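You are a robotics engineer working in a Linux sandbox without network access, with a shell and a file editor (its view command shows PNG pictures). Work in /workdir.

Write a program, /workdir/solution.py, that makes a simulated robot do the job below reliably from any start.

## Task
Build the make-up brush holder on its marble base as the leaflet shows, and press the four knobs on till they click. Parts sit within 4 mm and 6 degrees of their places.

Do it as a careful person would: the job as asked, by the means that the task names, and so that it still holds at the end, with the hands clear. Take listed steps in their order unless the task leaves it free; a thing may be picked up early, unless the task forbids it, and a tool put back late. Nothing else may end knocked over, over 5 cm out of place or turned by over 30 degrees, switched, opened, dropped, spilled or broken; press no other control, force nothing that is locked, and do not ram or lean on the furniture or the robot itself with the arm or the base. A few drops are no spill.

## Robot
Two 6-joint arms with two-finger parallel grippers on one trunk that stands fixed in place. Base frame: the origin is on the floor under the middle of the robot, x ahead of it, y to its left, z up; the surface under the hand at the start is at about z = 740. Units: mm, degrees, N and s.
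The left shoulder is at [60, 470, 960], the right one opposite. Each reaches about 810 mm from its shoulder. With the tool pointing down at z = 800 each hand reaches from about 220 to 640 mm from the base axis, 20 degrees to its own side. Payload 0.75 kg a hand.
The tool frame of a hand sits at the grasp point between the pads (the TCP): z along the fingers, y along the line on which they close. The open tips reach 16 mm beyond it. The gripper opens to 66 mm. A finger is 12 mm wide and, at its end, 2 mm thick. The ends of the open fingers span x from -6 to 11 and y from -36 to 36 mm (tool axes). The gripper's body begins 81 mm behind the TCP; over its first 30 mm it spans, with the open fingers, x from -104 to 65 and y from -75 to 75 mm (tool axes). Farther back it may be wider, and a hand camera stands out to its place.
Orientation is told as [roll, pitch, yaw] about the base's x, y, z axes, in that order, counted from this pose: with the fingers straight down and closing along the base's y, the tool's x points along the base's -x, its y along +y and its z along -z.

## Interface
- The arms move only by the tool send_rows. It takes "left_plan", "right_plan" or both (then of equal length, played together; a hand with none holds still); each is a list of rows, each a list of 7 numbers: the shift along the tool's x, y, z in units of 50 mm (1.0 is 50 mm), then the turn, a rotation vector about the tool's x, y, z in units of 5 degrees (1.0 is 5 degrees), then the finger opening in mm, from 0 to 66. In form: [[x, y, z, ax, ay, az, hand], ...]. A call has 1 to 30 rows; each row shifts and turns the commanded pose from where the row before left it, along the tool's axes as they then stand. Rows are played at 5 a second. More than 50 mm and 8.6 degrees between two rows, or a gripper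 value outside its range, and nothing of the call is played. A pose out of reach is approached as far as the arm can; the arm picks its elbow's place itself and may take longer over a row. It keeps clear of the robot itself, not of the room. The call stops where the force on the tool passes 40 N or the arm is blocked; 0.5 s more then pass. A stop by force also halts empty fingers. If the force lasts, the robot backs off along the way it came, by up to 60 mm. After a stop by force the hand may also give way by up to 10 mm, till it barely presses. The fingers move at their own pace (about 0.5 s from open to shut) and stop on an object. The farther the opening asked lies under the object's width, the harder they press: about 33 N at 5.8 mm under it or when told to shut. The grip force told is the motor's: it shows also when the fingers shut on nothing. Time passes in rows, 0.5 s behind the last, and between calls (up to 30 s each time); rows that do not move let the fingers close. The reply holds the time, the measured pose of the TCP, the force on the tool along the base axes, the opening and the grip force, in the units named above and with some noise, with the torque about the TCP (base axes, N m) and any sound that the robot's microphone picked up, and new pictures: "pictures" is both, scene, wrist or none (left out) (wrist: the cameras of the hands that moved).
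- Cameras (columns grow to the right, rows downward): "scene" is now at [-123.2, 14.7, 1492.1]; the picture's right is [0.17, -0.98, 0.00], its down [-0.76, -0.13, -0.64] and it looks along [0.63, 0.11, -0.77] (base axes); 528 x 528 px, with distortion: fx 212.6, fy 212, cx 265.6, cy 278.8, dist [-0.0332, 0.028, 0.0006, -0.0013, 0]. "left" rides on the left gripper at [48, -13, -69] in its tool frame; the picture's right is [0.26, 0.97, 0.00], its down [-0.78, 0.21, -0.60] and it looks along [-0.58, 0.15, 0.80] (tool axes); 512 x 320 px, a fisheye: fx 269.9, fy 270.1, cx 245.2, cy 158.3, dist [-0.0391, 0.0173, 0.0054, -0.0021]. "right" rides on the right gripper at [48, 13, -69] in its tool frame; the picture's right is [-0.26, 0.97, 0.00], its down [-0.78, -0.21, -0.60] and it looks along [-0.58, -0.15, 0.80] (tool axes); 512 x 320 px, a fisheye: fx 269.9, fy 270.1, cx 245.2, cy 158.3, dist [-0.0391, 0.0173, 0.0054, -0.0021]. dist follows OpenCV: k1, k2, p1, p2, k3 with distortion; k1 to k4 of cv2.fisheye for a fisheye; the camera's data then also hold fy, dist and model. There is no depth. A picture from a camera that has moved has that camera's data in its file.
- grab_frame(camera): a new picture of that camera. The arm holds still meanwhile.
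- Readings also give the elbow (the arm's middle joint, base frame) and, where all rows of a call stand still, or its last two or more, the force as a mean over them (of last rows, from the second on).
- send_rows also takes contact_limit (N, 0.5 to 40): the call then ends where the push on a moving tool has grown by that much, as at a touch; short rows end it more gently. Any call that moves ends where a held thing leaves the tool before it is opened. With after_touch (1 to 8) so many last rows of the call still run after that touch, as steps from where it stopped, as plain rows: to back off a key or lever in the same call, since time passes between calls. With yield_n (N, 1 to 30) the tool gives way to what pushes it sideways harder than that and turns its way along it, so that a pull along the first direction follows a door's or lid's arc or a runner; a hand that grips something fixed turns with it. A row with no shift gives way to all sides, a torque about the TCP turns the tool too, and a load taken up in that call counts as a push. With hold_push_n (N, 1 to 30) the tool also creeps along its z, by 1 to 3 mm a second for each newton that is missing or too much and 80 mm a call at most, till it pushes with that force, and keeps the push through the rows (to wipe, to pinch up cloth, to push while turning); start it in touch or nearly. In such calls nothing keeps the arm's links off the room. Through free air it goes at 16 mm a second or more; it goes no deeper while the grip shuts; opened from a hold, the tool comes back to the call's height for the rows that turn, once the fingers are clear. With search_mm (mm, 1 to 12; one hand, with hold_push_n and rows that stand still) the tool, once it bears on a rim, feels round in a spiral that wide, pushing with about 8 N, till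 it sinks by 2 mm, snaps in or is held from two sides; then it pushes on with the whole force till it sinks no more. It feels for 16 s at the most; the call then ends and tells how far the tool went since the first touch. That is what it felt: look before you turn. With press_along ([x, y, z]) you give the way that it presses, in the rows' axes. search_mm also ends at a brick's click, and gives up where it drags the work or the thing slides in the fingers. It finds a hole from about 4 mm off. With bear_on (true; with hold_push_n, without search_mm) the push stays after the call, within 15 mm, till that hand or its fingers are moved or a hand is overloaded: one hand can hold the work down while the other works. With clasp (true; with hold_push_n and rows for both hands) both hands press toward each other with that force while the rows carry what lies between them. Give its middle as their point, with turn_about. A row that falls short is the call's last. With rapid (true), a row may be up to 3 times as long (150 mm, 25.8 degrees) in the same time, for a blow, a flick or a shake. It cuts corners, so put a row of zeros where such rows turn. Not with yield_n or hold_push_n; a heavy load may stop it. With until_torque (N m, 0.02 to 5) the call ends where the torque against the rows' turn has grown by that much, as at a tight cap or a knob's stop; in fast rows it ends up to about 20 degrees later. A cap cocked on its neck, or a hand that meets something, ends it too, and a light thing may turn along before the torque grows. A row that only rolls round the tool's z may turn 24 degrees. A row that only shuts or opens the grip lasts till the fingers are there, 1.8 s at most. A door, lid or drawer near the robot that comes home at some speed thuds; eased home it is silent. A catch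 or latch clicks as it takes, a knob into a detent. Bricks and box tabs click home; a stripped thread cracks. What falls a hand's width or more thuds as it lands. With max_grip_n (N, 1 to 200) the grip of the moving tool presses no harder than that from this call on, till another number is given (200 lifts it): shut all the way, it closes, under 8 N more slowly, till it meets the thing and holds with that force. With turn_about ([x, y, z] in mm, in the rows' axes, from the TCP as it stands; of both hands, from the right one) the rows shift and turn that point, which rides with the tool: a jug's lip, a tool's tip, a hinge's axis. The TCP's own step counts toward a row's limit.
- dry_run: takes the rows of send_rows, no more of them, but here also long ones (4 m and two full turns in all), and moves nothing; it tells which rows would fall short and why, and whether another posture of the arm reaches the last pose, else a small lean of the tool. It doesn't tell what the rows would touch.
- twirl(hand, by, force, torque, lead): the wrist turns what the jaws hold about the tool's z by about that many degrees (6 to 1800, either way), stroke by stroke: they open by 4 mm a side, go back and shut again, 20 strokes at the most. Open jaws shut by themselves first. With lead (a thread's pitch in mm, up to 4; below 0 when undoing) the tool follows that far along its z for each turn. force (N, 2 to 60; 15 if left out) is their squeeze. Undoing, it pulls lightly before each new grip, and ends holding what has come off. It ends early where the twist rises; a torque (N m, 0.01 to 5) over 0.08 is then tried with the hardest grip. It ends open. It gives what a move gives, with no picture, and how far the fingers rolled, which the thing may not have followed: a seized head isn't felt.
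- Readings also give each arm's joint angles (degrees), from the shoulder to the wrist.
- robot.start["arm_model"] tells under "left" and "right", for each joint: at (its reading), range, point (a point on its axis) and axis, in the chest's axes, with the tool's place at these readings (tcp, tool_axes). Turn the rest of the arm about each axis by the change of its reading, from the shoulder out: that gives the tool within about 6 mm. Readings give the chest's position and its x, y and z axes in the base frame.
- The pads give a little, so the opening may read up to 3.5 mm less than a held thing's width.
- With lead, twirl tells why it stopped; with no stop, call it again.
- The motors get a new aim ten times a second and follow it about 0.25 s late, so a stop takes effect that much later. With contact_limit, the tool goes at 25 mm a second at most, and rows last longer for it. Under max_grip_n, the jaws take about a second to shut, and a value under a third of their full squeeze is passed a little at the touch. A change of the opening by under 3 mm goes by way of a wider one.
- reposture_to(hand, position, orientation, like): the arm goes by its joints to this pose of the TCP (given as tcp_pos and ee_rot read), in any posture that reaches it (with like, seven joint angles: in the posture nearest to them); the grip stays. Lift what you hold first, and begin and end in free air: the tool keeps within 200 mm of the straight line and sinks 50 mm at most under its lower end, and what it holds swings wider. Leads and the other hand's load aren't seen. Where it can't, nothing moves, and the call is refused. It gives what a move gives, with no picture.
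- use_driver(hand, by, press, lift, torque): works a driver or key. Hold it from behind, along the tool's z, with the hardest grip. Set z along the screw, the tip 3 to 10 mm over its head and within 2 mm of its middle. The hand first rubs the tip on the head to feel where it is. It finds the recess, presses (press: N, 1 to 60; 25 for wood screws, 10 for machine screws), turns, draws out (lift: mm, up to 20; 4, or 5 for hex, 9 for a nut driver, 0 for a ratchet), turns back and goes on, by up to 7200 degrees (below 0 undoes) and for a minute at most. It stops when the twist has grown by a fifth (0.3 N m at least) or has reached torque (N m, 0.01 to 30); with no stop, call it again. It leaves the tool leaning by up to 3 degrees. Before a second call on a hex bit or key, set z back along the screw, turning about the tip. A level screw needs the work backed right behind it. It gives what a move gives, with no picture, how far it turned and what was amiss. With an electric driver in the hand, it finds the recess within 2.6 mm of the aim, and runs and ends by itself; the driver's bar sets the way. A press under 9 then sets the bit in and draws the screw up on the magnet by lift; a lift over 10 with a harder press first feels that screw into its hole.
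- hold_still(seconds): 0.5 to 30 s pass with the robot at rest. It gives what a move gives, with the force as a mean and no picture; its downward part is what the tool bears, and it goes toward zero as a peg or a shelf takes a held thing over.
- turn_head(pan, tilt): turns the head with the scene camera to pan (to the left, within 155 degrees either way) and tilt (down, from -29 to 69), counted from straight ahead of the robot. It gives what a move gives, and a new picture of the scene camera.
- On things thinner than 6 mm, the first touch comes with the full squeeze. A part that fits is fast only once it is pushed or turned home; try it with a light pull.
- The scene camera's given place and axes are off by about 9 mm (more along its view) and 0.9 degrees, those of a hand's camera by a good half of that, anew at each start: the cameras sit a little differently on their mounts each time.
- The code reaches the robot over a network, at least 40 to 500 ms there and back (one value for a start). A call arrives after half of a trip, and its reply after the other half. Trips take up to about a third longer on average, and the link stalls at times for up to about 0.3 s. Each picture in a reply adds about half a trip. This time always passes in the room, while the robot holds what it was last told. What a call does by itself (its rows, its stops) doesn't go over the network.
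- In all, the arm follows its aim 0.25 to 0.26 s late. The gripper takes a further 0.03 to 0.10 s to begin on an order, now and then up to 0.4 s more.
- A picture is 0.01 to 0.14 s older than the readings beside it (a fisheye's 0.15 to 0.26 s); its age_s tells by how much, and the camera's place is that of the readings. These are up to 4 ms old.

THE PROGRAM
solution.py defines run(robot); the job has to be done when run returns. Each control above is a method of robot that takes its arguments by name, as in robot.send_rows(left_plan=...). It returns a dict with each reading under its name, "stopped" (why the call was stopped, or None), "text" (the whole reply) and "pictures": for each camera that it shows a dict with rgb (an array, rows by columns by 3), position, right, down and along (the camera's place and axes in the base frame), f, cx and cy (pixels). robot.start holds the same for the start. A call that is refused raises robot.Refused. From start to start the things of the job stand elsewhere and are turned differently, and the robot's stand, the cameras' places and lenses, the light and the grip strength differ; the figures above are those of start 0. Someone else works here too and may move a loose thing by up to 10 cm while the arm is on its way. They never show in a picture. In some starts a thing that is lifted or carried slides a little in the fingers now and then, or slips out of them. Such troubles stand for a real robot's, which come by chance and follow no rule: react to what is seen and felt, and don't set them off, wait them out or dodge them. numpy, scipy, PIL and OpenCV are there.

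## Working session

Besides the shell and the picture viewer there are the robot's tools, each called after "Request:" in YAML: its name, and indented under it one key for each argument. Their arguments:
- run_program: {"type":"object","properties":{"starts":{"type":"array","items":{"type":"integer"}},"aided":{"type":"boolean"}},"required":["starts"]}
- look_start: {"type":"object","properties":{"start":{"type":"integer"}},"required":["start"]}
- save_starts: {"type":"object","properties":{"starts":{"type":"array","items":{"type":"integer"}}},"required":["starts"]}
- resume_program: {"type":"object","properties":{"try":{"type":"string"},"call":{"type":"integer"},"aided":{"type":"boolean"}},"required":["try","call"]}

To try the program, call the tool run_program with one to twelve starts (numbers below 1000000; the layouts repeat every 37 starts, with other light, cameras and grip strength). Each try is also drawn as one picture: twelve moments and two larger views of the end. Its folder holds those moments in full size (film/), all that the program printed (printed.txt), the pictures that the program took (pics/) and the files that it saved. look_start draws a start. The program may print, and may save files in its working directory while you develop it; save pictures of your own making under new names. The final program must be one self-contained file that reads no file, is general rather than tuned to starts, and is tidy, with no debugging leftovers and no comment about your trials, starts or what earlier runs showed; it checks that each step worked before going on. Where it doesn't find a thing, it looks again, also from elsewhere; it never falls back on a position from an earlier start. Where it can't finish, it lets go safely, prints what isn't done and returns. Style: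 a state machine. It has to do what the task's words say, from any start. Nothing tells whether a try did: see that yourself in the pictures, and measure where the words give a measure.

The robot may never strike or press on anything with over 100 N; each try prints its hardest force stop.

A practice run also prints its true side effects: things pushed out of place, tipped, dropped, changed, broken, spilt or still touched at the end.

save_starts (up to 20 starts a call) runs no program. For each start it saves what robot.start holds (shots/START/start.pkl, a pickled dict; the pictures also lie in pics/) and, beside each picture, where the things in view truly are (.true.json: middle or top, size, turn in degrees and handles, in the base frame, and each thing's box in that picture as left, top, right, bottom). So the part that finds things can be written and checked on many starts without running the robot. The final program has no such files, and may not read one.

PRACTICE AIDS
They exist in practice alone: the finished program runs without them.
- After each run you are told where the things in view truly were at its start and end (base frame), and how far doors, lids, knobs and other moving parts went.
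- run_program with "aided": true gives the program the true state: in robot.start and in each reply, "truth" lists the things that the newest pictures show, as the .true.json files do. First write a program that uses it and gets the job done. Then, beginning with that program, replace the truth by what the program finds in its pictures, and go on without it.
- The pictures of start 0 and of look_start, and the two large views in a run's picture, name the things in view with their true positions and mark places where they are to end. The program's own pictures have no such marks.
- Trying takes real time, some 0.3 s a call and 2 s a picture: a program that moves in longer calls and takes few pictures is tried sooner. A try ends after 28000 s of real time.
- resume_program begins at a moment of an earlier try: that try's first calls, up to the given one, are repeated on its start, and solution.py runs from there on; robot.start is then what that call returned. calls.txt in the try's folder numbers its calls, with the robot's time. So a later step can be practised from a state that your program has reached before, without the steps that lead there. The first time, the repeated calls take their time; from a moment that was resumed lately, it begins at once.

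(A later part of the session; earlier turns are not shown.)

```bash
cd /workdir; cat src/e_plan.py src/f_parts.py
```

```text
# ---------------------------------------------------------------- finding room for the arms

def cloud_of(hulls, spacing):
    """Points spread over the edges and diagonals of convex pieces."""
    points = [np.linspace(a, b, int(norm(b - a) / spacing) + 2)
              for hull in map(np.array, hulls) for k, a in enumerate(hull) for b in hull[:k]]
    points = np.concatenate(points)
    return points[np.unique(np.round(points / (0.7 * spacing)), axis=0, return_index=True)[1]]


BODY_CLOUD = cloud_of(BODY_HULLS, 22.0)
FINGER_CLOUD = np.r_[cloud_of(FINGER_HULLS[:1], 7.0), cloud_of(FINGER_HULLS[1:], 16.0)]


def hand_cloud(width):
    finger = FINGER_CLOUD + (0, width / 2, 0)
    return np.r_[finger, finger * (1, -1, 1), BODY_CLOUD]


def clearance(points, things, enough=40.0):
    """The least distance from the points to the things."""
    least = enough
    for thing in things:
        T, boxes = thing.pose(), np.array(thing.shape.boxes, float)
        span = apply(T, corners_of(*thing.shape.span()))
        near = points[((points > span.min(0) - least) & (points < span.max(0) + least)).all(1)]
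        if len(near):
            P = apply(inverse(T), near)
            outside = np.maximum(boxes[:, None, 0] - P, P - boxes[:, None, 1])
            depth = np.minimum(outside.max(-1), 0)
            least = min(least, (np.linalg.norm(np.maximum(outside, 0), axis=-1) + depth).min())
    return least


def arm_spheres(hand, T):
    """Centres and radii of balls that hold the forearm and the hand."""
    _, joints, _ = hand.chain.walk(hand.chain.solve(T))
    on_hand = np.array([(0, 0, -160, 42), (0, 0, -110, 45), (0, -50, -95, 36), (0, 50, -95, 36), (-72, 0, -108, 48),
                        (45, 0, -78, 38), (0, -30, -50, 38), (0, 30, -50, 38), (0, -22, -5, 26), (0, 22, -5, 26)])
    forearm = np.c_[np.linspace(joints[2], joints[3], 7), np.full(7, 50.0)]
    return np.r_[forearm, np.c_[apply(T, on_hand[:, :3]), on_hand[:, 3]]]


def arm_gap(first, second):
    apart = np.linalg.norm(first[:, None, :3] - second[None, :, :3], axis=-1)
    return (apart - first[:, None, 3] - second[None, :, 3]).min()


def ease(hand, T):
    """How many degrees the arm has to spare at this pose; below 0 it is out of reach."""
    q = hand.angles(T)
    return min((q - hand.chain.LOWEST).min(), (hand.chain.HIGHEST - q).min())


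def room(hand, T, width, things, load=None):
    """The clearance that the hand, and its load, have at this pose."""
    points = hand_cloud(width)
    if load is not None:
        points = np.r_[points, apply(load.local, load.shape.cloud())]
    points = apply(T, points)
    return min(clearance(points, things), points[:, 2].min() - TABLE_Z + 4)


# Rise, pull towards the shoulder, and the share of the way at each end that does nothing else.
DETOURS = ((0, 0, 0), (40, 0, 0), (40, 0, 0.2), (40, 50, 0), (90, 0, 0), (90, 0, 0.25), (90, 50, 0), (130, 0, 0.25),
           (90, 110, 0), (150, 60, 0), (150, 30, 0.25), (150, 130, 0), (180, 70, 0.25), (220, 160, 0), (230, 110, 0.25))


def route(hand, goal):
    """Joint readings that lead to a true pose, over or round what is in the way; None if there are none."""
    rig, chain = hand.rig, hand.chain
    other, things = rig.other(hand), rig.obstacles(hand.load)
    spheres = arm_spheres(other, other.pose())
    start, end = chain.q, hand.angles(goal)
    count = max(2, norm(gap(hand.pose(), goal)[:3]) / 22, abs(end - start).max() / 6)

    def margin(T):
        return min(room(hand, T, hand.width, things, hand.load), arm_gap(arm_spheres(hand, T), spheres))

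    ends = [(T, min(margin(T) - 1, 10)) for T in (hand.pose(), goal)]

    def safe(q, enough):
        T = chain.forward(q + chain.error(q))
        wanted = min(least + 0.25 * norm(gap(E, T) * (1, 1, 0, 2, 2, 2)) for E, least in ends)
        return q[2] > min(22, start[2] - 1) and q[4] > min(8, start[4] - 1) and margin(T) > min(wanted, enough)

    for enough, (rise, pull, wait) in itertools.product((22, 11), DETOURS):
        path = []
        for t in np.linspace(0, 1, int(count / (1 - wait) + norm([rise, pull]) / 14) + 1)[1:]:
            s = np.clip((t - wait) / (1 - 2 * wait), 0, 1)
            T = chain.forward(start + (3 - 2 * s) * s * s * (end - start))
            inward = unit((chain.shoulder - T[:3, 3]) * (1, 1, 0))
            height = min(1, min(t, 1 - t) / (wait or 0.25))
            path.append(chain.solve(shifted(T, height * rise * UP + height ** 3 * pull * inward)))
            if not safe(path[-1], enough):
                break
        else:
            if hand.can_play(path):
                return path
    return None


def travel(hand, goal):
    """Takes the hand through free air to a true pose; the other arm gives way if it has to."""
    path, other = route(hand, goal), hand.rig.other(hand)
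    if not path and other.load is None and norm(other.pose()[:2, 3] - other.chain.shoulder[:2]) > 300:
        rest(other)
        path = route(hand, goal)
    if not path:
        raise Trouble(f"no free way for the {hand.side} arm")
    hand.play(path)


def sight_pose(hand, target, heading, tilt, distance, off_axis=42.0):
    """The tool's pose from which its camera sees the target between the open fingers."""
    R, eye = hand_axes(heading, tilt), hand.camera.local[:3, 3]
    line = unit(np.array([-np.sin(off_axis * RAD), -eye[1] / 110, np.cos(off_axis * RAD)]))
    return frame(target - R @ (eye + distance * line), R)


def lookouts(hand, points, distance, pitch, avoid=(), merit=None):
    """Poses from which the hand's camera sees the points, clear of the other arm's poses; best first."""
    rig, target = hand.rig, np.mean(points, 0)
    other, things = rig.other(hand), rig.obstacles(hand.load)
    taken = [arm_spheres(other, T) for T in (other.pose(), *avoid)]
    outward, options = bearing(target - hand.chain.shoulder), []
    for swing in range(-105, 106, 15):
        for steeper in (-10, 0, 10, 20, 32):
            for farther in (0, 30, 70, 120, 200):
                view = 90 - pitch - steeper
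                off_axis = min(42.0, max(view + 5, 25))
                T = sight_pose(hand, target, outward + swing, view - off_axis, distance + farther, off_axis)
                eye = (T @ hand.camera.local)[:3, 3]
                score = -abs(steeper) / 20 - farther / 50 - abs(swing) / 200 + (merit(eye) if merit else 0)
                options.append((norm(gap(hand.pose(), T)[:3]) / 400 - score, len(options), T, eye))
    heapq.heapify(options)
    while options:
        cost, index, T, eye = heapq.heappop(options)
        if eye is None:
            if min(arm_gap(arm_spheres(hand, T), spheres) for spheres in taken) > 25:
                if room(hand, T, 66.0, things, hand.load) > 25:
                    yield T
        elif ease(hand, T) > 3:
            heapq.heappush(options, (cost + 4 * blocked(eye, points, things).mean(), index, T, None))


def go_look(hand, points, distance, pitch, avoid=(), merit=None):
    """Takes the hand, wide open, to where it sees the points."""
    for T in itertools.islice(lookouts(hand, np.reshape(points, (-1, 3)), distance, pitch, avoid, merit), 0, 12, 2):
        if norm(gap(hand.pose(), T)[:3]) < 8 and norm(gap(hand.pose(), T)[3:]) < 3:
            return
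        path = route(hand, T)
        if path:
            hand.opening = 66.0
            hand.play(path)
            return
    raise Trouble(f"no place from which the {hand.side} hand can look")


def rest_pose(hand):
    return frame(hand.chain.shoulder + (240, -130 * hand.sign, 60), hand_axes(-15 * hand.sign))


def rest(hand):
    """Draws the hand back to its own side."""
    travel(hand, rest_pose(hand))


def make_way(hand, *poses):
    """Draws the other hand back if its arm is too near to these poses."""
    other = hand.rig.other(hand)
    if min(arm_gap(arm_spheres(hand, T), arm_spheres(other, other.pose())) for T in poses) < 25:
        rest(other)


def backed(T, distance):
    return T @ raised(-distance)


def let_go(hand, distance=45.0):
    """Takes the strain off the arm, opens the fingers a little and draws them back."""
    hand.load = None
    hand.glide(hand.pose(), free=False)
    hand.grip(min(66.0, max(hand.opening, hand.width + 12)))
    hand.glide(backed(hand.pose(), distance), step=7, free=False)


# ---------------------------------------------------------------- the parts and how they are held

QUARTERS = (0, 90, 180, 270)
TILTS = (0, 15, 25, 32, 39, 46)
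STEEP_TILTS = (-75, -60, -53, 46, 53, 60, 75, 90)  # for parts that lie on their sides
POST_TOP = POST_BODY - SOCKET_DEPTH
PIN_LENGTH = POST_HEIGHT - POST_BODY
KNOB_DOUBT = np.array([4, 4, 0.6, 0, 0, 8])


class Kind:
    """A sort of part.

    width is what the fingers read on it, entry the length of its way into the seat and slack how
    high it may stand there. Grasps are pairs of a cost and the tool's pose in the part's frame.
    """

    def __init__(self, name, shape, width, entry, slack, grasps):
        self.name, self.shape, self.width, self.entry, self.slack = name, shape, width, entry, slack
        self.opening = 22.0 if width < 5 else 32.0
        self.grasps = sorted(grasps, key=lambda option: option[0])


class Part(Body):
    def __init__(self, rig, kind):
        super().__init__(rig.belief, kind.name, kind.shape)
        self.kind, self.seat, self.origin, self.studied = kind, None, None, False
        rig.things.append(self)

    def centre(self):
        return apply(self.pose(), np.mean(self.shape.span(), 0))

    def go_back(self):
        """Is taken to be where it was picked up."""
        self.put(*self.origin, [0.6, 0.6, 0.3, 1.0, 1.0, 1.0])


def pinch(point, heading, tilt, pad=(4, 0, 16)):
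    """The tool's pose with a point of its pads, by default the tip, at the given point."""
    return frame(point, hand_axes(heading, tilt)) @ frame(-np.array(pad))


def plate_grasps(height, offset):
    return [(0.2 * abs(tilt), frame(yaw=yaw) @ pinch((-offset, 0, height - 19), 0, tilt))
            for yaw in (0, 180) for tilt in (0, -12, 12, -24, 24)]


POST_GRASPS = [(0.15 * tilt + 0.05 * (z - 70), pinch((0, 0, z), yaw, tilt, (3, 0, 7)))
               for yaw in QUARTERS for tilt in TILTS for z in (70, 82)]
POST_GRASPS += [(0.2 * abs(tilt) + 2, pinch((0, 0, z), yaw, tilt, (3, 0, 11.5)))
                for yaw in QUARTERS for tilt in STEEP_TILTS for z in (52, 66, 80)]
FRAME_GRASPS = [(0.15 * tilt, frame(yaw=yaw) @ pinch((0, 45.5 * side, -3), 0, tilt, (5, 0, 16)))
                for yaw in QUARTERS for side in (-1, 1) for tilt in TILTS]
KNOB_GRASPS = [(0.15 * tilt, pinch((0, 0, 3.5 + tilt / 30), yaw, tilt, (3, 0, 15)))
               for yaw in range(0, 360, 20) for tilt in TILTS]
KNOB_GRASPS += [(0.2 * abs(tilt) + 2, pinch((0, 0, 6.5), yaw, tilt, (3, 0, 12.5)))
                for yaw in range(0, 360, 20) for tilt in STEEP_TILTS]
BASE_GRASPS = [(0.3 * tilt, frame(yaw=yaw) @ pinch((56.1, y, -6), heading, tilt))
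               for yaw in QUARTERS for y in (-PITCH, PITCH) for heading in (-90, 90) for tilt in (0, 12, 24)]

BASE = Kind("marble base", base_shape(), 7.4, 0, 0, BASE_GRASPS)
WHITE = Kind("white divider", plate_shape(DIVIDER_SIZE, OFF_WHITE, GREY, (40, 80)), 2.0, 4, 2.3, plate_grasps(80, 19))
TEAL = Kind("teal divider", plate_shape(DIVIDER_SIZE, OFF_TEAL, GREEN, (0, 40)), 2.0, 80, 2.3, plate_grasps(80, 19))
POST = Kind("post", post_shape(), 15.2, SOCKET_DEPTH, 4.0, POST_GRASPS)
PANE = Kind("pink pane", plate_shape(PANE_SIZE, OFF_PINK, PINK), 2.0, 100, 4.0, plate_grasps(83, 18))
FRAME = Kind("top frame", frame_shape(), 16.4, PIN_LENGTH, 3.5, FRAME_GRASPS)
KNOB = Kind("knob", knob_shape(), 16.6, 10, 3.5, KNOB_GRASPS)


def lying(part, floor, heading):
    """The pose of a post or knob that lies with its middle over a point of the floor, its head along heading."""
    half = KNOB_RADIUS if part.kind is KNOB else POST_HALF
    return frame(floor + half * UP, yaw=heading) @ frame(R=turn([0, 90, 0])) @ frame(-np.mean(part.shape.span(), 0))


def grips(hand, part):
    """The grasps with which the hand can take the part: cost, degrees to spare, clearance and grasp."""
    things = hand.rig.obstacles(part)
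    for cost, grasp in part.kind.grasps:
        G = part.pose() @ grasp
        if G[2, 2] < -0.5 and abs(G[2, 1]) < 0.6:
            spare = min(ease(hand, G), ease(hand, shifted(G, 60 * UP)) + 5, 18)
            free = spare > 0 and min(6, *(room(hand, backed(G, back), part.kind.opening, things) for back in (0, 25, 50)))
            if spare > 0 and free > -0.5:
                yield cost + 15 * abs(G[2, 1]), spare, free, grasp


def plan_move(hand, part, seats, options=None):
    """The best score, grasp and number of a seat (a world pose) for taking the part to one of the seats."""
    kind, things, best = part.kind, hand.rig.obstacles(part), (-np.inf, None, None)
    for cost, spare, free, grasp in grips(hand, part) if options is None else options:
        if lean_of(part.pose()) < 5 and 17 - cost < best[0]:
            break
        for index, seat in enumerate(seats if 0.6 * spare + free - cost > best[0] else []):
            X = seat @ grasp
            both = min(spare, ease(hand, X), ease(hand, shifted(X, (kind.entry + 12) * UP)) + 3)
            score = 0.6 * both - cost - abs(hand.angles(X)[5]) / 60
            if both > 0 and score + free > best[0]:
                least = min(free, room(hand, X, kind.width + 10, things))
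                if least > -0.5 and score + least > best[0]:
                    best = score + least, grasp, index
    return best


def stages(part, spot):
    """The ways in which the part can be left on a spot of the table, each as a list of like poses."""
    if part.kind is KNOB:
        yield [frame(spot, yaw=yaw) for yaw in range(0, 360, 40)]
    if part.kind is POST or part.kind is KNOB and lean_of(part.pose()) > 45:
        for heading in range(0, 360, 30):
            yield [lying(part, spot, heading) @ frame(yaw=yaw) for yaw in QUARTERS]
    if part.kind is FRAME:
        yield [frame(spot, yaw=yaw) for yaw in range(0, 360, 30)]


def sight(hand, part, doubt):
    """Checks with the hand's camera that the part is still there, and finds just where."""
    view, = hand.rig.look(hand)
    level = KNOB_DOUBT / 2 if part.kind is KNOB else np.array([1, 1, 0.3, 0.5, 0.5, 0.6])
    guesses = [guess(part, k * level, frame(part.centre())) for k in (doubt, 4)]
    if part.kind is KNOB and not part.studied:
        number = confirm([view], part, guesses + knob_guesses(part), enough=0.72, bias=-0.01)
    else:
        number = confirm([view], part, guesses, need=0.64 if part.kind is BASE else 0.3)
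    if not number or Colours(view, hand.rig.woods).shows(part) is False:
        raise Gone(part)
    if number > len(guesses):
        raise Toppled(f"the {part.name} may lie on its side")


def knob_guesses(knob):
    """Guesses that a knob stands, or lies in one of the directions in which it is not thought to."""
    middle, now = knob.centre(), knob.pose()
    floor = middle - (8.0 if lean_of(now) < 45 else KNOB_RADIUS) * UP
    poses = [frame(floor)] + [lying(knob, floor, heading) for heading in range(0, 360, 30)]
    return [guess(knob, KNOB_DOUBT, frame(middle), inverse(now) @ T) for T in poses if T[:3, 2] @ now[:3, 2] < 0.9]


def reach_for(hand, part, grasp, opening, near):
    """Brings the open fingers round the part, with a look from afar and one from near."""
    make_way(hand, part.pose() @ grasp, backed(part.pose() @ grasp, 60))
    hand.opening = opening + 14
    travel(hand, backed(part.pose() @ grasp, 60))
    sight(hand, part, 1.0)
    hand.opening = opening
    hand.glide(backed(part.pose() @ grasp, near))
    sight(hand, part, 0.3)
    hand.settle(backed(part.pose() @ grasp, near), slack=(near / 15, 2.5))
    hand.glide(part.pose() @ grasp, step=near / 4)


def close_on(hand, part):
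    hand.grip(0, 3)
    if not hand.holds(part.kind):
        raise Trouble(f"the fingers missed the {part.name}")
    hand.load = part


def pick(hand, part, grasp):
    """Takes the part and lifts it clear."""
    reach_for(hand, part, grasp, part.kind.opening, 28)
    hand.settle(part.pose() @ grasp, slack=(1.2, 1.5), tries=2)
    close_on(hand, part)
    offset = twist_of(inverse(hand.pose()) @ part.pose() @ grasp) * (1, 0, 1, 0, part.kind is not KNOB, 0)
    part.origin = part.parent, part.local
    part.put(hand.tool, twist(offset) @ inverse(grasp), np.zeros(6))
    part.loosen([0.8, 0.25, 0.8, 0.6, 1.5, 0.6], about=hand.pose())
    start = hand.pose()
    hand.play([hand.angles(shifted(start, z * UP)) for z in (3, 7, 12, 18, 26, 36, 45)], free=False)


def set_down(hand, T):
    """Lowers the load to a pose and leaves it there."""
    part = hand.load
    above = shifted(T, 25 * UP) @ inverse(part.local)
    make_way(hand, above, T @ inverse(part.local))
    travel(hand, above)
    hand.settle(above)
    hand.glide(shifted(T, -2.5 * UP) @ inverse(part.local), step=4, free=False)
    part.put(None, shifted(T, (part.place() - T[:3, 3]) * (1, 1, 0)), np.zeros(6))
    part.loosen([2, 2, 0.5, 0.1, 0.1, 1], frame(part.place()))
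    let_go(hand)
```

```bash
cd /workdir; cat src/c_filter.py src/ca_find.py
```

```text
# ---------------------------------------------------------------- what is known of the poses

class Belief:
    """A Kalman filter over the arms' errors and the poses of the cameras and the parts."""

    def __init__(self):
        self.cov = np.zeros((0, 0))
        self.members = []

    def join(self, member, size):
        start = len(self.cov)
        self.cov = np.pad(self.cov, (0, size))
        self.members.append(member)
        return slice(start, start + size)

    def forget(self, slot, sigmas):
        self.cov[slot, :] = self.cov[:, slot] = 0
        self.cov[slot, slot] = np.diag(np.square(np.asarray(sigmas, float)))

    def root(self):
        values, vectors = np.linalg.eigh((self.cov + self.cov.T) / 2)
        keep = values > 1e-9
        return vectors[:, keep] * np.sqrt(values[keep])

    def correct(self, change):
        for member in self.members:
            member.correct(change[member.slot])

    def save(self):
        return [member.local.copy() for member in self.members], self.cov.copy()

    def restore(self, saved):
        for member, local in zip(self.members, saved[0]):
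            member.local = local.copy()
        self.cov = saved[1].copy()


class Body:
    """A frame whose pose in its parent's frame is uncertain."""

    def __init__(self, belief, name, shape=None):
        self.belief, self.name, self.shape = belief, name, shape
        self.slot = belief.join(self, 6)
        self.parent, self.local, self.placed = None, np.eye(4), False

    def put(self, parent, local, sigmas):
        self.parent, self.local, self.placed = parent, local, True
        self.belief.forget(self.slot, sigmas)

    def found(self):
        return self.placed and (not isinstance(self.parent, Body) or self.parent.found())

    def loosen(self, sigmas, about=None):
        """Adds doubt along the axes of this frame, or of the world pose given."""
        A = np.eye(6) if about is None else adjoint(inverse(self.pose()) @ about)
        self.belief.cov[self.slot, self.slot] += A @ np.diag(np.square(sigmas)) @ A.T

    def fade(self, keep, sigmas):
        """Lets a small random offset drift on."""
        self.local = twist(keep * twist_of(self.local))
        self.belief.cov[self.slot, :] *= keep
        self.belief.cov[:, self.slot] *= keep
        self.loosen(np.sqrt(1 - keep ** 2) * np.asarray(sigmas))

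    def join(self, parent):
        """Goes over to another parent, staying where it is."""
        T, A = self.pose(), np.eye(len(self.belief.cov))
        A[self.slot] = adjoint(inverse(T)) @ (self.slope() - (0 if parent is None else parent.slope()))
        self.belief.cov = A @ self.belief.cov @ A.T
        self.parent, self.local = parent, T if parent is None else inverse(parent.pose()) @ T

    def correct(self, change):
        self.local = self.local @ twist(change)

    def pose(self):
        return self.local if self.parent is None else self.parent.pose() @ self.local

    def place(self):
        return self.pose()[:3, 3]

    def slope(self):
        """How the pose's twist about the world's origin depends on the filter's state."""
        A = np.zeros((6, len(self.belief.cov))) if self.parent is None else self.parent.slope()
        A[:, self.slot] += adjoint(self.pose())
        return A


class Chain:
    """An arm's kinematics; its state holds the joints' offsets and how they give under weight."""

    UPPER, FOREARM, HAND = np.array([59.6, 0.0, 300.0]), 300.0, 199.7
    LOWEST = np.array([-120, -60, 35, -130, 14, -168])
    HIGHEST = np.array([120, 68.5, 165, 130, 120, 168])
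    ERRORS = [0, 0, 0, 0, 0, 0, 0.02, -0.1, -0.2, -0.2]
    ERROR_SIGMAS = [1.1, 0.9, 0.9, 2.6, 1.8, 2.6, 0.05, 0.12, 0.3, 0.5]

    def __init__(self, belief, shoulder):
        self.belief, self.slot, self.shoulder = belief, belief.join(self, 10), shoulder
        self.local = np.array(self.ERRORS)
        belief.forget(self.slot, self.ERROR_SIGMAS)
        self.q, self.cache = np.zeros(6), (None, None)

    def walk(self, q):
        """The tool's pose, and the joints' points and axes, at angles q."""
        waist = turn([0, 0, q[0]])
        fore = waist @ turn([0, q[1] + q[2], 0])
        rolled = fore @ turn([0, 0, q[3]])
        R = rolled @ turn([0, q[4], 0]) @ turn([0, 0, q[5]])
        elbow = self.shoulder + waist @ turn([0, q[1], 0]) @ self.UPPER
        wrist = elbow + self.FOREARM * fore[:, 2]
        points = np.array([self.shoulder, self.shoulder, elbow, wrist, wrist, wrist])
        axes = np.array([UP, waist[:, 1], waist[:, 1], fore[:, 2], rolled[:, 1], R[:, 2]])
        return frame(wrist + self.HAND * R[:, 2], R), points, axes

    def forward(self, q):
        return self.walk(q)[0]

    def solve(self, T):
        """The angles that give pose T with the elbow up; a stretched arm if it is too far."""
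        x, y, h = T[:3, 3] - self.HAND * T[:3, 2] - self.shoulder
        a, b, r = norm(self.UPPER), self.FOREARM, np.hypot(x, y)
        crook = np.arctan2(self.UPPER[0], self.UPPER[2])
        bend = np.arccos(np.clip((r * r + h * h - a * a - b * b) / (2 * a * b), -1, 1))
        lift = np.arctan2(r, h) - np.arctan2(b * np.sin(bend), a + b * np.cos(bend))
        q = np.degrees([np.arctan2(y, x), lift - crook, bend + crook])
        M = (turn([0, 0, q[0]]) @ turn([0, q[1] + q[2], 0])).T @ T[:3, :3]
        wrist = [np.arctan2(M[1, 2], M[0, 2]), np.arccos(np.clip(M[2, 2], -1, 1)), np.arctan2(M[2, 1], -M[2, 0])]
        return np.r_[q, np.degrees(wrist)]

    def allows(self, q):
        return bool((q > self.LOWEST).all() and (q < self.HIGHEST).all())

    def jacobian(self, q, point):
        _, points, axes = self.walk(q)
        return np.r_[np.cross(axes, point - points).T * RAD, axes.T]

    def loads(self, q):
        """The rough torques of the arm's weight on the four joints that bear it."""
        T, points, axes = self.walk(q)
        arms = np.array([points[2], points[3], apply(T, (-8, 0, -110))]) - points[1:5, None]
        masses = np.array([(0.55, 0.6, 0.85), (0, 0.6, 0.85), (0, 0, 0.85), (0, 0, 0.85)])
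        moment = (arms * masses[..., None]).sum(1)
        return (moment[:, 0] * axes[1:5, 1] - moment[:, 1] * axes[1:5, 0]) * 0.00981

    def error(self, q):
        """True angles less read angles."""
        return self.local[:6] + np.r_[0, self.local[6:] * self.loads(q), 0]

    def loosen(self):
        """Gives up some of what has been learnt of the joints' offsets."""
        self.belief.cov[self.slot, self.slot] += np.diag(np.square(0.45 * np.array(self.ERROR_SIGMAS)))

    def correct(self, change):
        self.local = self.local + change

    def pose(self):
        key = self.q.tobytes() + self.local.tobytes()
        if self.cache[0] != key:
            self.cache = key, self.forward(self.q + self.error(self.q))
        return self.cache[1]

    def slope(self):
        J = self.jacobian(self.q + self.error(self.q), np.zeros(3))
        A = np.zeros((6, len(self.belief.cov)))
        A[:, self.slot] = np.c_[J, J[:, 1:5] * self.loads(self.q)]
        return A


def blocked(eye, points, bodies):
    """Tells which points lie behind a part."""
    result = np.zeros(len(points), bool)
    for body in bodies if len(points) else ():
        into = inverse(body.pose())
        origin = apply(into, eye)
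        ray = apply(into, points) - origin + 1e-9
        boxes = np.reshape(body.shape.boxes, (-1, 2, 3))
        a, b = (boxes[:, None, 0] + 0.2 - origin) / ray, (boxes[:, None, 1] - 0.2 - origin) / ray
        enter, leave = np.minimum(a, b).max(-1), np.maximum(a, b).min(-1)
        result |= ((enter < leave) & (enter < 1) & (leave > 0)).any(0)
    return result


class View:
    """One picture, and the fit of the parts' edges to it."""

    PIXEL_SIGMA, FAR = 0.4, 5000.0

    def __init__(self, pic, camera, bodies, hulls):
        self.pic, self.camera, self.bodies, self.belief = pic, camera, bodies, camera.belief
        self.image = cv2.GaussianBlur(pic["rgb"].astype(np.float32), (0, 0), 0.6)
        self.rng = np.random.default_rng(0)
        depth = np.where(cv2.blur(pic["rgb"].max(-1), (3, 3)) < 7, 0, self.depth_of(hulls))
        self.depth = cv2.erode(depth, np.ones((7, 7), np.uint8), borderValue=0)
        self.hidden = (self.depth < self.FAR).astype(np.uint8)
        self.support = self.exposed = 0.0

    def pixels(self, points):
        return project(self.pic, apply(inverse(self.camera.pose()), points))

    def cells(self, points):
        """The columns and rows at which points show, and whether they are in the picture."""
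        u, v = np.moveaxis(np.round(self.pixels(points)).astype(int), -1, 0)
        inside = (u >= 0) & (u < self.image.shape[1]) & (v >= 0) & (v < self.image.shape[0])
        return u * inside, v * inside, inside

    def depth_of(self, hulls):
        """For each pixel, how far away the nearest of the convex pieces is."""
        rows, columns = self.image.shape[:2]
        lines = rays(self.pic, np.dstack(np.meshgrid(np.arange(0.5, columns, 2), np.arange(0.5, rows, 2))))
        depth, into = np.full(len(lines), self.FAR, np.float32), inverse(self.camera.pose())
        for hull in hulls:
            points = apply(into, hull)
            middle = points.mean(0)
            radius = np.linalg.norm(points - middle, axis=1).max()
            near = np.flatnonzero(np.linalg.norm(np.cross(lines, middle), axis=1) < radius)
            planes = np.unique(ConvexHull(points).equations.round(5), axis=0)
            slant = planes[:, :3] @ lines[near].T + 1e-12
            hit = -planes[:, 3:] / slant
            enter, leave = np.where(slant < 0, hit, 0).max(0), np.where(slant > 0, hit, self.FAR).min(0)
            depth[near] = np.minimum(depth[near], np.where(enter < leave, enter, self.FAR))
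        return cv2.resize(depth.reshape(rows // 2, -1), (columns, rows), interpolation=cv2.INTER_NEAREST)

    def edges(self, bodies):
        """The visible edge points of the bodies (pixel, normal, contrast, depth), their shares and slopes."""
        C = self.camera.pose()
        rows = []
        for k, body in enumerate(bodies):
            T = body.pose()
            r = body.shape.seen_from(apply(inverse(T), C[:3, 3]))
            R = T[:3, :3].T
            rows.append(np.c_[apply(T, r[:, :3]), r[:, 3:6] @ R, r[:, 6:9] @ R, r[:, 9:], np.full(len(r), k)])
        r = np.concatenate(rows)
        u, v, inside = self.cells(r[:, :3])
        front = np.linalg.norm(r[:, :3] - C[:3, 3], axis=1) - 3
        keep = inside & (self.depth[v, u] > front) & (unit(r[:, :3] - C[:3, 3]) @ C[:3, 2] > 0.3)
        keep[keep] = ~blocked(C[:3, 3], r[keep, :3], {*self.bodies, *bodies})
        r, uv, front = r[keep], self.pixels(r[keep, :3]), front[keep]
        rate = np.stack([self.pixels(r[:, :3] + 0.05 * e) - uv for e in np.eye(3)], -1) / 0.05
        along = np.einsum("nij,nj->ni", rate, r[:, 3:6])
        normal = unit(np.c_[-along[:, 1], along[:, 0]])
        pull = np.einsum("ni,nij->nj", normal, rate)
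        sign = np.where((pull * r[:, 6:9]).sum(1) < 0, -1.0, 1.0)[:, None]
        normal, pull = normal * sign, pull * sign
        spacing = np.linalg.norm(along, axis=1) * r[:, 13]
        share = r[:, 12] * np.clip(spacing / 1.5, 0.1, 1) * self.clearness(uv, normal, spacing, r[:, 14] > 0)
        lever = np.c_[pull, np.cross(r[:, :3], pull) * RAD]
        slope, owner, own = np.zeros((len(r), len(self.belief.cov))), r[:, 15].astype(int), self.camera.slope()
        for k, body in enumerate(bodies):
            slope[owner == k] = lever[owner == k] @ (body.slope() - own)
        keep = share > 0
        return np.c_[uv, normal, r[:, 9:12], front][keep], share[keep], slope[keep]

    @staticmethod
    def clearness(uv, normal, spacing, rim):
        """Less trust for edge points with a parallel edge right beside them."""
        uv, normal = uv.astype(np.float32), normal.astype(np.float32)
        tangent = np.c_[-normal[:, 1], normal[:, 0]]
        across = abs(normal @ uv.T - (normal * uv).sum(1)[:, None])
        along = abs(tangent @ uv.T - (tangent * uv).sum(1)[:, None])
        near = (across < 2.8) & (along < 0.6 * spacing[None]) & (abs(normal @ normal.T) > 0.9)
        np.fill_diagonal(near, False)
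        return np.where(near.any(1), np.where(rim, 0.35, 0.1), 1.0)

    def peaks(self, marks, reach):
        """Offsets and merits of the strongest steps in colour along each edge point's normal."""
        uv, normal, contrast, depth = np.split(marks, [2, 4, 7], axis=1)
        steps = np.arange(-reach - 1.5, reach + 1.51, 0.5)
        line = uv[:, None] + normal[:, None] * steps[None, :, None]
        side = np.c_[-normal[:, 1], normal[:, 0]][:, None]
        profile = sum(sample(self.image, line + side * k) for k in (-1.5, 0, 1.5)) / 3
        change = profile[:, 3:] - profile[:, :-3]
        change = (change[:, 1:] + change[:, :-1]) / 2
        size = np.linalg.norm(change, axis=-1)
        relative = change / (profile[:, 2:-2] + 18)
        plain = np.sqrt(np.square(relative).mean(-1))
        fitting = (relative * contrast[:, None]).sum(-1)
        strength = np.where(fitting > -0.25 * plain, 0.7 * plain + np.maximum(fitting, 0), 0.25 * plain)
        strength[sample(self.depth, line[:, 2:-2], True) < depth] = 0
        a, b, c = size[:, :-2], size[:, 1:-1], size[:, 2:]
        merit = np.square(strength[:, 1:-1])
        merit = merit / (merit + 0.09 ** 2) * ((b >= a) & (b > c))
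        offset = steps[3:-3] + 0.25 * (a - c) / np.minimum(a - 2 * b + c, -1e-6)
        best = np.argsort(-merit, axis=1)[:, :int(3 + reach / 3)]
        return np.take_along_axis(offset, best, 1), np.take_along_axis(merit, best, 1)

    def settle(self, z, B, base, share, offset, merit, widths):
        """Lets the edges slide into the nearest peaks; gives state, information and matches."""
        for width in widths:
            miss = offset - (B @ z - base)[:, None]
            near = merit * np.exp(-0.5 * np.square(miss / width))
            total = near.sum(1)
            weight = share * total / (total + 0.25) / max(self.PIXEL_SIGMA, 0.6 * width) ** 2
            pull = (near * miss).sum(1) / (total + 1e-9)
            information = np.eye(len(z)) + B.T @ (B * weight[:, None])
            z = z + np.linalg.solve(information, B.T @ (weight * pull) - z)
        return z, information, near.max(1)

    def search(self, B, share, offset, merit, reach):
        """The state, among many drawn from the prior, whose edges best meet the peaks."""
        scale = np.sqrt(np.square(B).sum(1).mean())
        widths = [w for w in (4.0, 2.6, 1.7, 1.1) if w < 0.5 * scale] + [0.9, 0.9]
        grid = np.arange(-reach, reach + 0.1, 0.5)
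        table = (merit[..., None] * np.exp(-0.5 * np.square((offset[..., None] - grid) / widths[0]))).max(1)
        table = ((table - table.mean(1, keepdims=True)) * share[:, None]).astype(np.float32)
        table[:, [0, -1]] = 0
        draws = self.rng.normal(0, 1.3, (int(np.clip(400 * scale, 300, 5000)), B.shape[1]))
        draws[:, 8:] *= 0.4
        draws[0] = 0
        cells = np.clip(((draws @ B.T).astype(np.float32) + reach) * 2 + 0.5, 0, len(grid) - 1).astype(np.int32)
        scores = table[np.arange(len(B)), cells].sum(1) - 0.05 * np.square(draws[:, :8]).sum(1)
        results = []
        for k in [0, *np.argsort(-scores)[:int(np.clip(4 * scale, 6, 24))]]:
            z, _, match = self.settle(draws[k], B, 0.0, share, offset, merit, np.repeat(widths, 2))
            results.append((share @ match - 0.12 * z @ z, z))
        return max(results, key=lambda result: result[0])[1]

    def fit(self, bodies, need=0.4, least=3.0):
        """Updates the belief from the bodies' edges; False, and no change, if they are not there."""
        saved, root = self.belief.save(), self.belief.root()
        marks, share, slope = self.edges(bodies)
        self.support, self.exposed = 0.0, share.sum()
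        if share.sum() < least:
            return False
        B = slope @ root
        reach = int(np.clip(3.5 * np.sqrt(np.square(B).sum(1)).max(), 4, 45))
        _, values, modes = np.linalg.svd(B, full_matrices=False)
        modes = modes[:max(1, int((values > 0.05 * np.sqrt(len(B))).sum()))].T
        few = slice(None, None, 1 + len(B) // 700)
        z = modes @ self.search((B @ modes)[few], share[few] * few.step, *self.peaks(marks[few], reach), reach)
        self.belief.correct(root @ z)
        for widths in ((1.6, 1.6, 1.2, 1.0), (1.0, 0.8, 0.7, 0.7, 0.7)):
            marks, share, slope = self.edges(bodies)
            if share.sum() < least:
                self.belief.restore(saved)
                return False
            B = slope @ root
            new, information, match = self.settle(z, B, B @ z, share, *self.peaks(marks, 4), widths)
            self.belief.correct(root @ (new - z))
            z = new
        self.support, self.exposed = share @ match / share.sum(), share.sum()
        if self.support < need or norm(z) > 7.5:
            self.belief.restore(saved)
            return False
        self.belief.cov = root @ np.linalg.solve(information, root.T)
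        return True


def guess(body, doubt, about=None, shift=np.eye(4)):
    """A function that moves the body by the shift and makes its pose less certain."""
    def make():
        body.local = body.local @ shift
        body.loosen(doubt, about)

    return make


def confirm(views, body, guesses, need=0.3, enough=0.52, bias=0.07):
    """Fits a body under one guess after another until it matches well enough, and keeps the best.

    The first guess is favoured by the bias. Gives the number of the guess kept, counted from 1,
    False if the body is not there, and None if it is hidden.
    """
    belief = body.belief
    start, most, chosen = belief.save(), -np.inf, False
    for number, make in enumerate(guesses, 1):
        belief.restore(start)
        make()
        fitted = [view for view in views if view.fit([body], need if number == 1 else max(need, 0.4))]
        total = sum(view.exposed for view in views)
        matched = sum(view.support * view.exposed for view in fitted)
        quality = (matched - 0.3 * sum(view.exposed for view in fitted)) / (total + 4)
        if number == 1:
            best, exposed = belief.save(), max(view.exposed for view in views)
        if fitted and quality > most + (bias if chosen == 1 else 0.01):
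            best, most, chosen = belief.save(), quality, number
        if exposed < 3 or matched > enough * total:
            break
    belief.restore(best)
    return chosen or (False if exposed > 5 else None)


# ---------------------------------------------------------------- finding things by their colours

TABLE_CELLS = np.dstack([*np.meshgrid(np.arange(150, 800, 8.0), np.arange(-600, 600, 8.0)), np.full((150, 82), TABLE_Z)])


def ramp(x, zero, one):
    return np.clip((x - zero) / (one - zero), 0, 1)


class Colours:
    """A picture's pixels sorted by colour, reckoned from the table's wood as that camera shows it."""

    def __init__(self, view, woods):
        self.view = view
        logs = np.log(cv2.GaussianBlur(view.image, (0, 0), 0.7) + 6)
        if view.camera not in woods:
            uv = view.pixels(TABLE_CELLS[20:-20, 20:-12])
            woods[view.camera] = np.median(sample(logs, uv)[sample(view.hidden, uv, True, 1) == 0], 0)
        red, light, blue = np.moveaxis(logs - woods[view.camera], -1, 0)
        red, blue = red - light, blue - light
        grey = ramp(abs(red + 0.18), 0.17, 0.09) * ramp(blue, 0.08, 0.17)
        maps = [ramp(blue, -0.12, -0.26), ramp(red, 0.0, 0.1) * ramp(blue, 0.08, 0.17), ramp(red, -0.26, -0.4), grey,
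                grey * ramp(light, -0.1, 0.2), ramp(np.hypot(red, blue), 0.12, 0.08) * ramp(light, -0.6, -0.4)]
        self.maps = np.dstack(maps) * (view.hidden == 0)[..., None]
        self.smooth = np.dstack([cv2.GaussianBlur(m, (0, 0), 1.3) for m in maps])

    def read(self, points, tints):
        """How much each point shows its colour, and whether it is in the picture."""
        u, v, inside = self.view.cells(points)
        return self.smooth[v, u, tints], inside & (self.view.hidden[v, u] == 0)

    def score(self, dots, places):
        """From 0 to 1, how well the dots match at each place (x, y, yaw)."""
        xy = places[:, :1] + 1j * places[:, 1:2] + np.exp(1j * RAD * places[:, 2:]) * (dots[:, 0] + 1j * dots[:, 1])
        points = np.stack([xy.real, xy.imag, np.broadcast_to(dots[:, 2], xy.shape)], -1)
        values, seen = self.read(points, dots[:, 3].astype(int))
        weights = dots[:, 4]
        match = np.where(seen, values, np.where(weights > 0, 0.45, 0.25)) @ weights
        return match / weights[weights > 0].sum()

    def shows(self, body):
        """Whether the picture has the body's colour where it should be; None if that place is hidden."""
        dots = body.shape.dots[body.shape.dots[:, 4] > 0]
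        points = apply(body.pose(), dots[:, :3])
        values, seen = self.read(points, np.where(dots[:, 3] == PALE, GREY, dots[:, 3]).astype(int))
        seen &= ~blocked(self.view.camera.place(), points, [b for b in self.view.bodies if b is not body])
        return bool(values[seen].mean() > 0.3) if seen.sum() > 1 else None

    def seeds(self, dots, count):
        """Random places that put one of the dots on a pixel of its colour."""
        rng, C, places = self.view.rng, self.view.camera.pose(), [np.zeros((0, 3))]
        marks = dots[dots[:, 4] > 0]
        for tint in np.unique(marks[:, 3]):
            pixels = np.argwhere(self.maps[..., int(tint)] > 0.5)[:, ::-1]
            if len(pixels):
                dot = rng.choice(marks[marks[:, 3] == tint], count)
                ray = rays(self.view.pic, rng.choice(pixels, count)) @ C[:3, :3].T
                hit = C[:3, 3] + ray * ((dot[:, 2] - C[2, 3]) / np.minimum(ray[:, 2], -0.01))[:, None]
                yaw = rng.uniform(-180, 180, count)
                xy = hit[:, 0] + 1j * hit[:, 1] - np.exp(1j * RAD * yaw) * (dot[:, 0] + 1j * dot[:, 1])
                places.append(np.c_[xy.real, xy.imag, yaw])
        return np.concatenate(places)

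    def spot(self, dots, allowed, least):
        """The distinct places (x, y, yaw) at which the dots match, best first."""
        places = self.seeds(dots, 16000)
        places = places[(abs(places[:, :2] - (520, 0)) < (380, 640)).all(1)]
        places = (places if allowed is None else places[allowed(places)])[:12000]
        places = distinct(places[np.argsort(-self.score(dots, places))][:1500], 12.0, 60)
        if not len(places):
            return places
        for width in (8.0, 6.0, 4.0, 3.0, 2.0, 1.0):
            tried = places[:, None] + self.view.rng.normal(0, width, (16, 3)) * (1, 1, 0.7) * (np.arange(16) > 0)[:, None]
            scores = self.score(dots, tried.reshape(-1, 3)).reshape(-1, 16)
            places, best = tried[np.arange(len(places)), scores.argmax(1)], scores.max(1)
        return distinct(places[np.argsort(-best)][:(best > least).sum()], 16.0, 12)

    def knobs(self, shape):
        """The places (x, y) of small pale things with no pale thing beside them."""
        return self.spot(shape.dots + (0, 0, TABLE_Z + 3, 0, 0), None, 0.88)[:, :2]

    def table(self):
        """Points of bare table."""
        values, seen = self.read(TABLE_CELLS, WOOD)
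        bare = cv2.morphologyEx((seen & (values > 0.7)).astype(np.uint8), cv2.MORPH_OPEN, np.ones((5, 5), np.uint8))
        return TABLE_CELLS[bare > 0][:, :2]


def distinct(places, apart, most):
    kept = []
    while len(places) and len(kept) < most:
        kept.append(places[0])
        places = places[np.linalg.norm(places[:, :2] - places[0, :2], axis=1) > apart]
    return np.reshape(kept, (-1, 3))


def locate(colours, body, members, height=0.0, allowed=None):
    """Finds a thing that stands on the table by its colours, then by the edges of it and of what it holds."""
    view, belief = colours.view, body.belief
    pieces = [(body.shape.dots, np.eye(4))] + [(member.shape.dots, member.local) for member in members]
    dots = np.concatenate([np.c_[apply(raised(TABLE_Z + height) @ T, d[:, :3]), d[:, 3:]] for d, T in pieces])
    edged = [piece for piece in (body, *members) if len(piece.shape.rows)]
    before, saved = (body.parent, body.placed, view.bodies), belief.save()
    view.bodies = list({*view.bodies, body, *members})
    for x, y, yaw in colours.spot(dots, allowed, 0.6)[:4]:
        body.put(None, frame((x, y, TABLE_Z + height), yaw=yaw), [4, 4, 0.4, 0.15, 0.15, 2.5])
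        if view.fit(edged, need=0.42, least=0.25 * body_share(edged)):
            if body in edged or sum(colours.shows(member) is True for member in members) >= 0.6 * len(members):
                return True
        belief.restore(saved)
    body.parent, body.placed, view.bodies = before
    return False


def body_share(bodies):
    """The weight of edges that a clear view of the bodies would give."""
    return sum(0.4 * body.shape.rows[:, 18].sum() for body in bodies)
```

```bash
cd /workdir; cat src/cb_hunt.py src/d_hand.py
```

```text
# ---------------------------------------------------------------- finding a part that lies anyhow

class Hunt:
    """Seeks a part, in any pose, where several views show its colour and no known thing accounts for it."""

    TURNS = Rotation.create_group("O").as_matrix()

    def __init__(self, shots, part, known):
        self.shots, self.part, self.rng = shots, part, np.random.default_rng(0)
        self.tint, self.middle = int(part.shape.dots[0, 3]), np.mean(part.shape.span(), 0)
        self.dots = part.shape.filling(self.rng, 70) - self.middle
        self.depths = [self.depth_of(shot.view, known) for shot in shots]

    def depth_of(self, view, known):
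        """How far the view is free; not at all where a known thing has a like colour."""
        def hulls(things):
            return [apply(thing.pose(), corners_of(*box)) for thing in things for box in thing.shape.boxes]

        alike = (GREY, PALE) if self.tint == GREY else (self.tint,)
        twins = view.depth_of(hulls(thing for thing in known if np.isin(thing.shape.dots[:1, 3], alike).any()))
        twins = cv2.erode(twins, np.ones((5, 5), np.uint8)) < view.FAR
        return np.where(twins, 0, np.minimum(view.depth, view.depth_of(hulls(known)) + 8))

    def evidence(self, points):
        """From 0 to 1, how much the views together show the colour at each point."""
        product = 1.0
        for shot, depth in zip(self.shots, self.depths):
            u, v, inside = shot.view.cells(points)
            seen = inside & (depth[v, u] > np.linalg.norm(points - shot.view.camera.place(), axis=-1))
            product = product * np.where(seen, 0.03 + 0.97 * shot.smooth[v, u, self.tint], 0.45)
        return product ** (1 / len(self.shots)) * (points[..., 2] > TABLE_Z - 2)

    def score(self, turns, places):
        return self.evidence(self.dots @ np.swapaxes(turns, -1, -2) + places[..., None, :]).mean(-1)

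    def poses(self, centre, reach):
        """Poses at which the part fills its colour best."""
        rng = self.rng
        points = rng.uniform((-reach, -reach, 0), (reach, reach, 130), (200000, 3)) + (*centre[:2], TABLE_Z)
        values = self.evidence(points)
        points = points[values > max(0.55, 0.7 * values.max())]
        if not len(points):
            return []
        turns = Rotation.from_quat(rng.normal(size=(6000, 4))).as_matrix()
        places = rng.choice(points, 6000) - np.einsum("nij,nj->ni", turns, rng.choice(self.dots, 6000))
        best = np.argsort(-self.score(turns, places))[:40]
        turns, places, each = turns[best], places[best], np.arange(40)
        for width in np.geomspace(8, 0.7, 22):
            steps = rng.normal(0, width, (40, 20, 6)) * (np.arange(20) > 0)[:, None]
            tried = Rotation.from_rotvec(steps[..., 3:].reshape(-1, 3) * 1.6, degrees=True).as_matrix()
            turns, places = tried.reshape(40, 20, 3, 3) @ turns[:, None], places[:, None] + steps[..., :3]
            scores = self.score(turns, places)
            turns, places, scores = (values[each, scores.argmax(1)] for values in (turns, places, scores))
        poses = []
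        for k in np.argsort(-scores)[:min(3, (scores > 0.52).sum())]:
            twins = turns[k] @ self.TURNS
            twins = twins[self.score(twins, places[k]) > scores[k] - 0.15]
            poses += [frame(places[k], R) @ frame(-self.middle) for R in twins]
        return poses

    def find(self, centre, reach):
        """Places the part at the pose whose edges match best. False if none does."""
        part, views, belief = self.part, [shot.view for shot in self.shots], self.part.belief
        start, best, most = belief.save(), None, 4.0
        for T in self.poses(centre, reach):
            belief.restore(start)
            part.put(None, T, np.zeros(6))
            part.loosen([3, 3, 3, 4, 4, 10], T @ frame(self.middle))
            fitted = [view for view in views if view.fit([part], need=0.36)]
            surplus = sum((view.support - 0.3) * view.exposed for view in fitted) * (1 + 0.02 * T[2, 2])
            if len(fitted) > 1 and surplus > most:
                best, most = belief.save(), surplus
        belief.restore(best or start)
        part.placed = best is not None
        return part.placed


# ---------------------------------------------------------------- the arms

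class Trouble(Exception):
    """A step did not work."""


class Gone(Trouble):
    """A thing does not show where it should."""

    def __init__(self, thing):
        super().__init__(f"the {thing.name} is not where it should be")
        self.thing = thing


class Toppled(Trouble):
    """A knob looks as if it did not stand on its foot."""


def between(A, B, step, angle):
    """Evenly spaced poses from A (left out) to B."""
    v = gap(A, B)
    count = int(max(1, np.ceil(norm(v[:3]) / step), np.ceil(norm(v[3:]) / angle)))
    return [nudged(A, v * k / count) for k in range(1, count + 1)]


class Hand:
    """One arm: its estimated true pose, and moves that allow for its sag and friction."""

    MOUNTS = {"left": frame([48, -13, -69], turn([-31.14, -23.97, 72.46])),
              "right": frame([48, 13, -69], turn([-25.67, -33.36, 100.8]))}
    MOUNT_SIGMAS = [2.7, 2.7, 7.0, 0.3, 0.35, 0.3]
    PLAY = [0.45, 0.45, 0.5, 0.12, 0.12, 0.08]
    STIFFNESS = np.array([50, 265, 227, 10, 37, 10]) * RAD

    def __init__(self, rig, side):
        self.rig, self.side, self.sign = rig, side, 1 if side == "left" else -1
        shoulder = np.array(rig.robot.start["chest position"]) + (60, 470 * self.sign, 0)
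        self.chain = Chain(rig.belief, shoulder)
        self.tool, self.camera = Body(rig.belief, "tool"), Body(rig.belief, "camera")
        self.tool.put(self.chain, np.eye(4), self.PLAY)
        self.camera.put(self.tool, self.MOUNTS[side], self.MOUNT_SIGMAS)
        self.reading = self.aim = read_pose(rig.robot.start, side)
        self.opening, self.load, self.fell_short, self.calibrated = 66.0, None, False, False
        self.read(rig.robot.start)

    def read(self, reply):
        reading = read_pose(reply, self.side)
        moved = gap(self.reading, reading)
        self.tool.fade(np.exp(-norm(moved[:3]) / 150 - norm(moved[3:]) / 30 - 0.002), self.PLAY)
        self.reading, self.chain.q = reading, self.chain.solve(reading)
        self.width, self.force = reply[self.side + "_width"], np.array(reply[self.side + "_ft_force"])

    def pose(self):
        return self.tool.pose()

    def angles(self, T):
        """What the joints read when the tool truly stands at T."""
        q = self.chain.solve(T @ inverse(self.tool.local))
        return q - self.chain.error(q)

    def aim_for(self, q, step, push):
        """The command that brings the joints, by the given step, to q and pushes there with a force."""
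        loads = self.chain.loads(q)
        sag = np.array([0, 0.15 * loads[0], 0.1 * loads[1], 0, 0, 0])
        friction = np.array([0.08, 0.11 * abs(loads[0]), 0.45, 0.12, 0.15, 0.18])
        torque = push @ self.chain.jacobian(q, self.chain.forward(q)[:3, 3])[:3] / RAD / 1000
        strain = torque / self.STIFFNESS
        return self.chain.forward(q - sag + np.tanh((step + strain) / 0.08) * friction + strain)

    def rows_to(self, aim):
        rows = []
        for T in between(self.aim, aim, 45.0, 8.0):
            v = gap(self.aim, T).reshape(2, 3) @ self.aim[:3, :3]
            rows.append([*(v[0] / 50).tolist(), *(v[1] / 5).tolist(), float(self.opening)])
            self.aim = T
        return rows

    def send(self, rows, **options):
        for first in range(0, len(rows), 30):
            plan = {self.side + "_plan": rows[first:first + 30]}
            reply = self.rig.call("send_rows", pictures="none", **plan, **options)
            if reply["stopped"]:
                self.aim = self.reading
                raise Trouble(f"the {self.side} arm was stopped: {reply['stopped']}")
            self.fell_short |= "out of reach" in reply["text"]
            if self.load and not self.holds(self.load.kind):
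                raise Trouble(f"the {self.load.name} slipped")

    def holds(self, kind):
        return abs(self.width - kind.width) < (1.2 if kind.width < 5 else 2.5)

    def rows_for(self, angles, push):
        rows, last = [], self.chain.q
        for q, force in zip(angles, np.broadcast_to(push, (len(angles), 3))):
            rows += self.rows_to(self.aim_for(q, q - last, force))
            last = q
        return rows

    def can_play(self, angles):
        """Asks the robot whether the way is clear of its own body."""
        aim = self.aim
        rows = self.rows_for(angles[::-1][::1 + len(angles) // 14][::-1], np.zeros(3))
        self.aim = aim
        return "every row is in reach" in self.rig.robot.dry_run(**{self.side + "_plan": rows[:30]})["text"]

    def play(self, angles, push=(0, 0, 0), free=True):
        """Takes the joints through the given readings, one a row; in free air it learns from the miss."""
        self.fell_short = False
        self.send(self.rows_for(angles, push))
        miss = self.chain.q - angles[-1]
        if self.fell_short:
            self.aim = self.aim_for(self.chain.q, np.zeros(6), np.zeros(3))
        elif free:
            gain = np.clip(abs(miss).max() / 1.5, 0.35, 0.9)
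            self.aim = self.chain.forward(self.chain.solve(self.aim) + gain * miss)

    def glide(self, *poses, step=15.0, **options):
        """Moves in straight lines through true poses."""
        path = [self.pose()]
        for T in poses:
            path += between(path[-1], T, step, step / 3)
        self.play([self.angles(T) for T in path[1:]], **options)

    def settle(self, goal, tip=(0, 0, 0), slack=(0.7, 1.5), tries=6):
        """Corrects until a point of the tool is at its place, sideways and in height."""
        for _ in range(tries):
            miss = apply(goal, tip) - apply(self.pose(), tip)
            if norm(miss[:2]) < slack[0] and abs(miss[2]) < slack[1] and norm(gap(self.pose(), goal)[3:]) < 0.7:
                return
            self.glide(goal)

    def grip(self, opening, rows=2):
        self.opening = opening
        self.send([[0.0] * 6 + [float(opening)]] * rows)

    def jump(self, T):
        """Goes to a pose in free air by the robot's own planner, which also fixes the command."""
        angles = Rotation.from_matrix(T[:3, :3] @ DOWN).as_euler("xyz", degrees=True)
        self.rig.call("reposture_to", hand=self.side, position=T[:3, 3].tolist(), orientation=angles.tolist())
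        self.aim = T


class Rig:
    """The robot with its cameras, and the things that it knows of."""

    def __init__(self, robot):
        self.robot, self.belief, self.things, self.sounds, self.woods = robot, Belief(), [], "", {}
        self.left, self.right = self.hands = Hand(self, "left"), Hand(self, "right")
        self.stands = [Body(self.belief, "stand") for _ in range(3)]
        self.add("deck", DECK).put(None, np.eye(4), np.zeros(6))

    def call(self, name, **arguments):
        reply = getattr(self.robot, name)(**arguments)
        for hand in self.hands:
            hand.read(reply)
        self.sounds += f" {reply.get('heard') or ''}"
        return reply

    def other(self, hand):
        return self.right if hand is self.left else self.left

    def add(self, name, shape):
        self.things.append(Body(self.belief, name, shape))
        return self.things[-1]

    def obstacles(self, *but):
        return [thing for thing in self.things if thing.found() and thing not in but]

    def hulls(self, viewer=None, fingers=True):
        hulls = []
        for hand in self.hands:
            own = hand is viewer
            pieces = list(BODY_HULLS[:3] if own else BODY_HULLS)
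            pieces += finger_hulls(hand.width) if fingers or not own else []
            hulls += [apply(hand.pose(), piece) for piece in pieces]
        return hulls

    def pictures(self, *hands):
        plans = {hand.side + "_plan": [[0.0] * 6 + [float(hand.opening)]] for hand in hands}
        pictures = self.call("send_rows", pictures="wrist", **plans)["pictures"]
        return [pictures[hand.side] for hand in hands]

    def look(self, *hands):
        """The views from the hands' cameras, taken at rest."""
        return [View(pic, hand.camera, self.obstacles(), self.hulls(hand)) for hand, pic in zip(hands, self.pictures(*hands))]

    def shoot(self, hand, stand):
        """The colours of a view whose camera stays behind on a stand when the hand moves on."""
        shot = Colours(self.look(hand)[0], self.woods)
        stand.put(hand.camera, np.eye(4), np.zeros(6))
        stand.join(None)
        shot.view.camera = stand
        return shot

    def calibrate(self, hand):
        """Finds how the camera sits on its mount from the outline of the open fingers."""
        pic, = self.pictures(hand)
        hand.tool.shape = fingers_shape(hand.width)
        hand.calibrated = View(pic, hand.camera, [], self.hulls(hand, fingers=False)).fit([hand.tool], need=0.6)
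```

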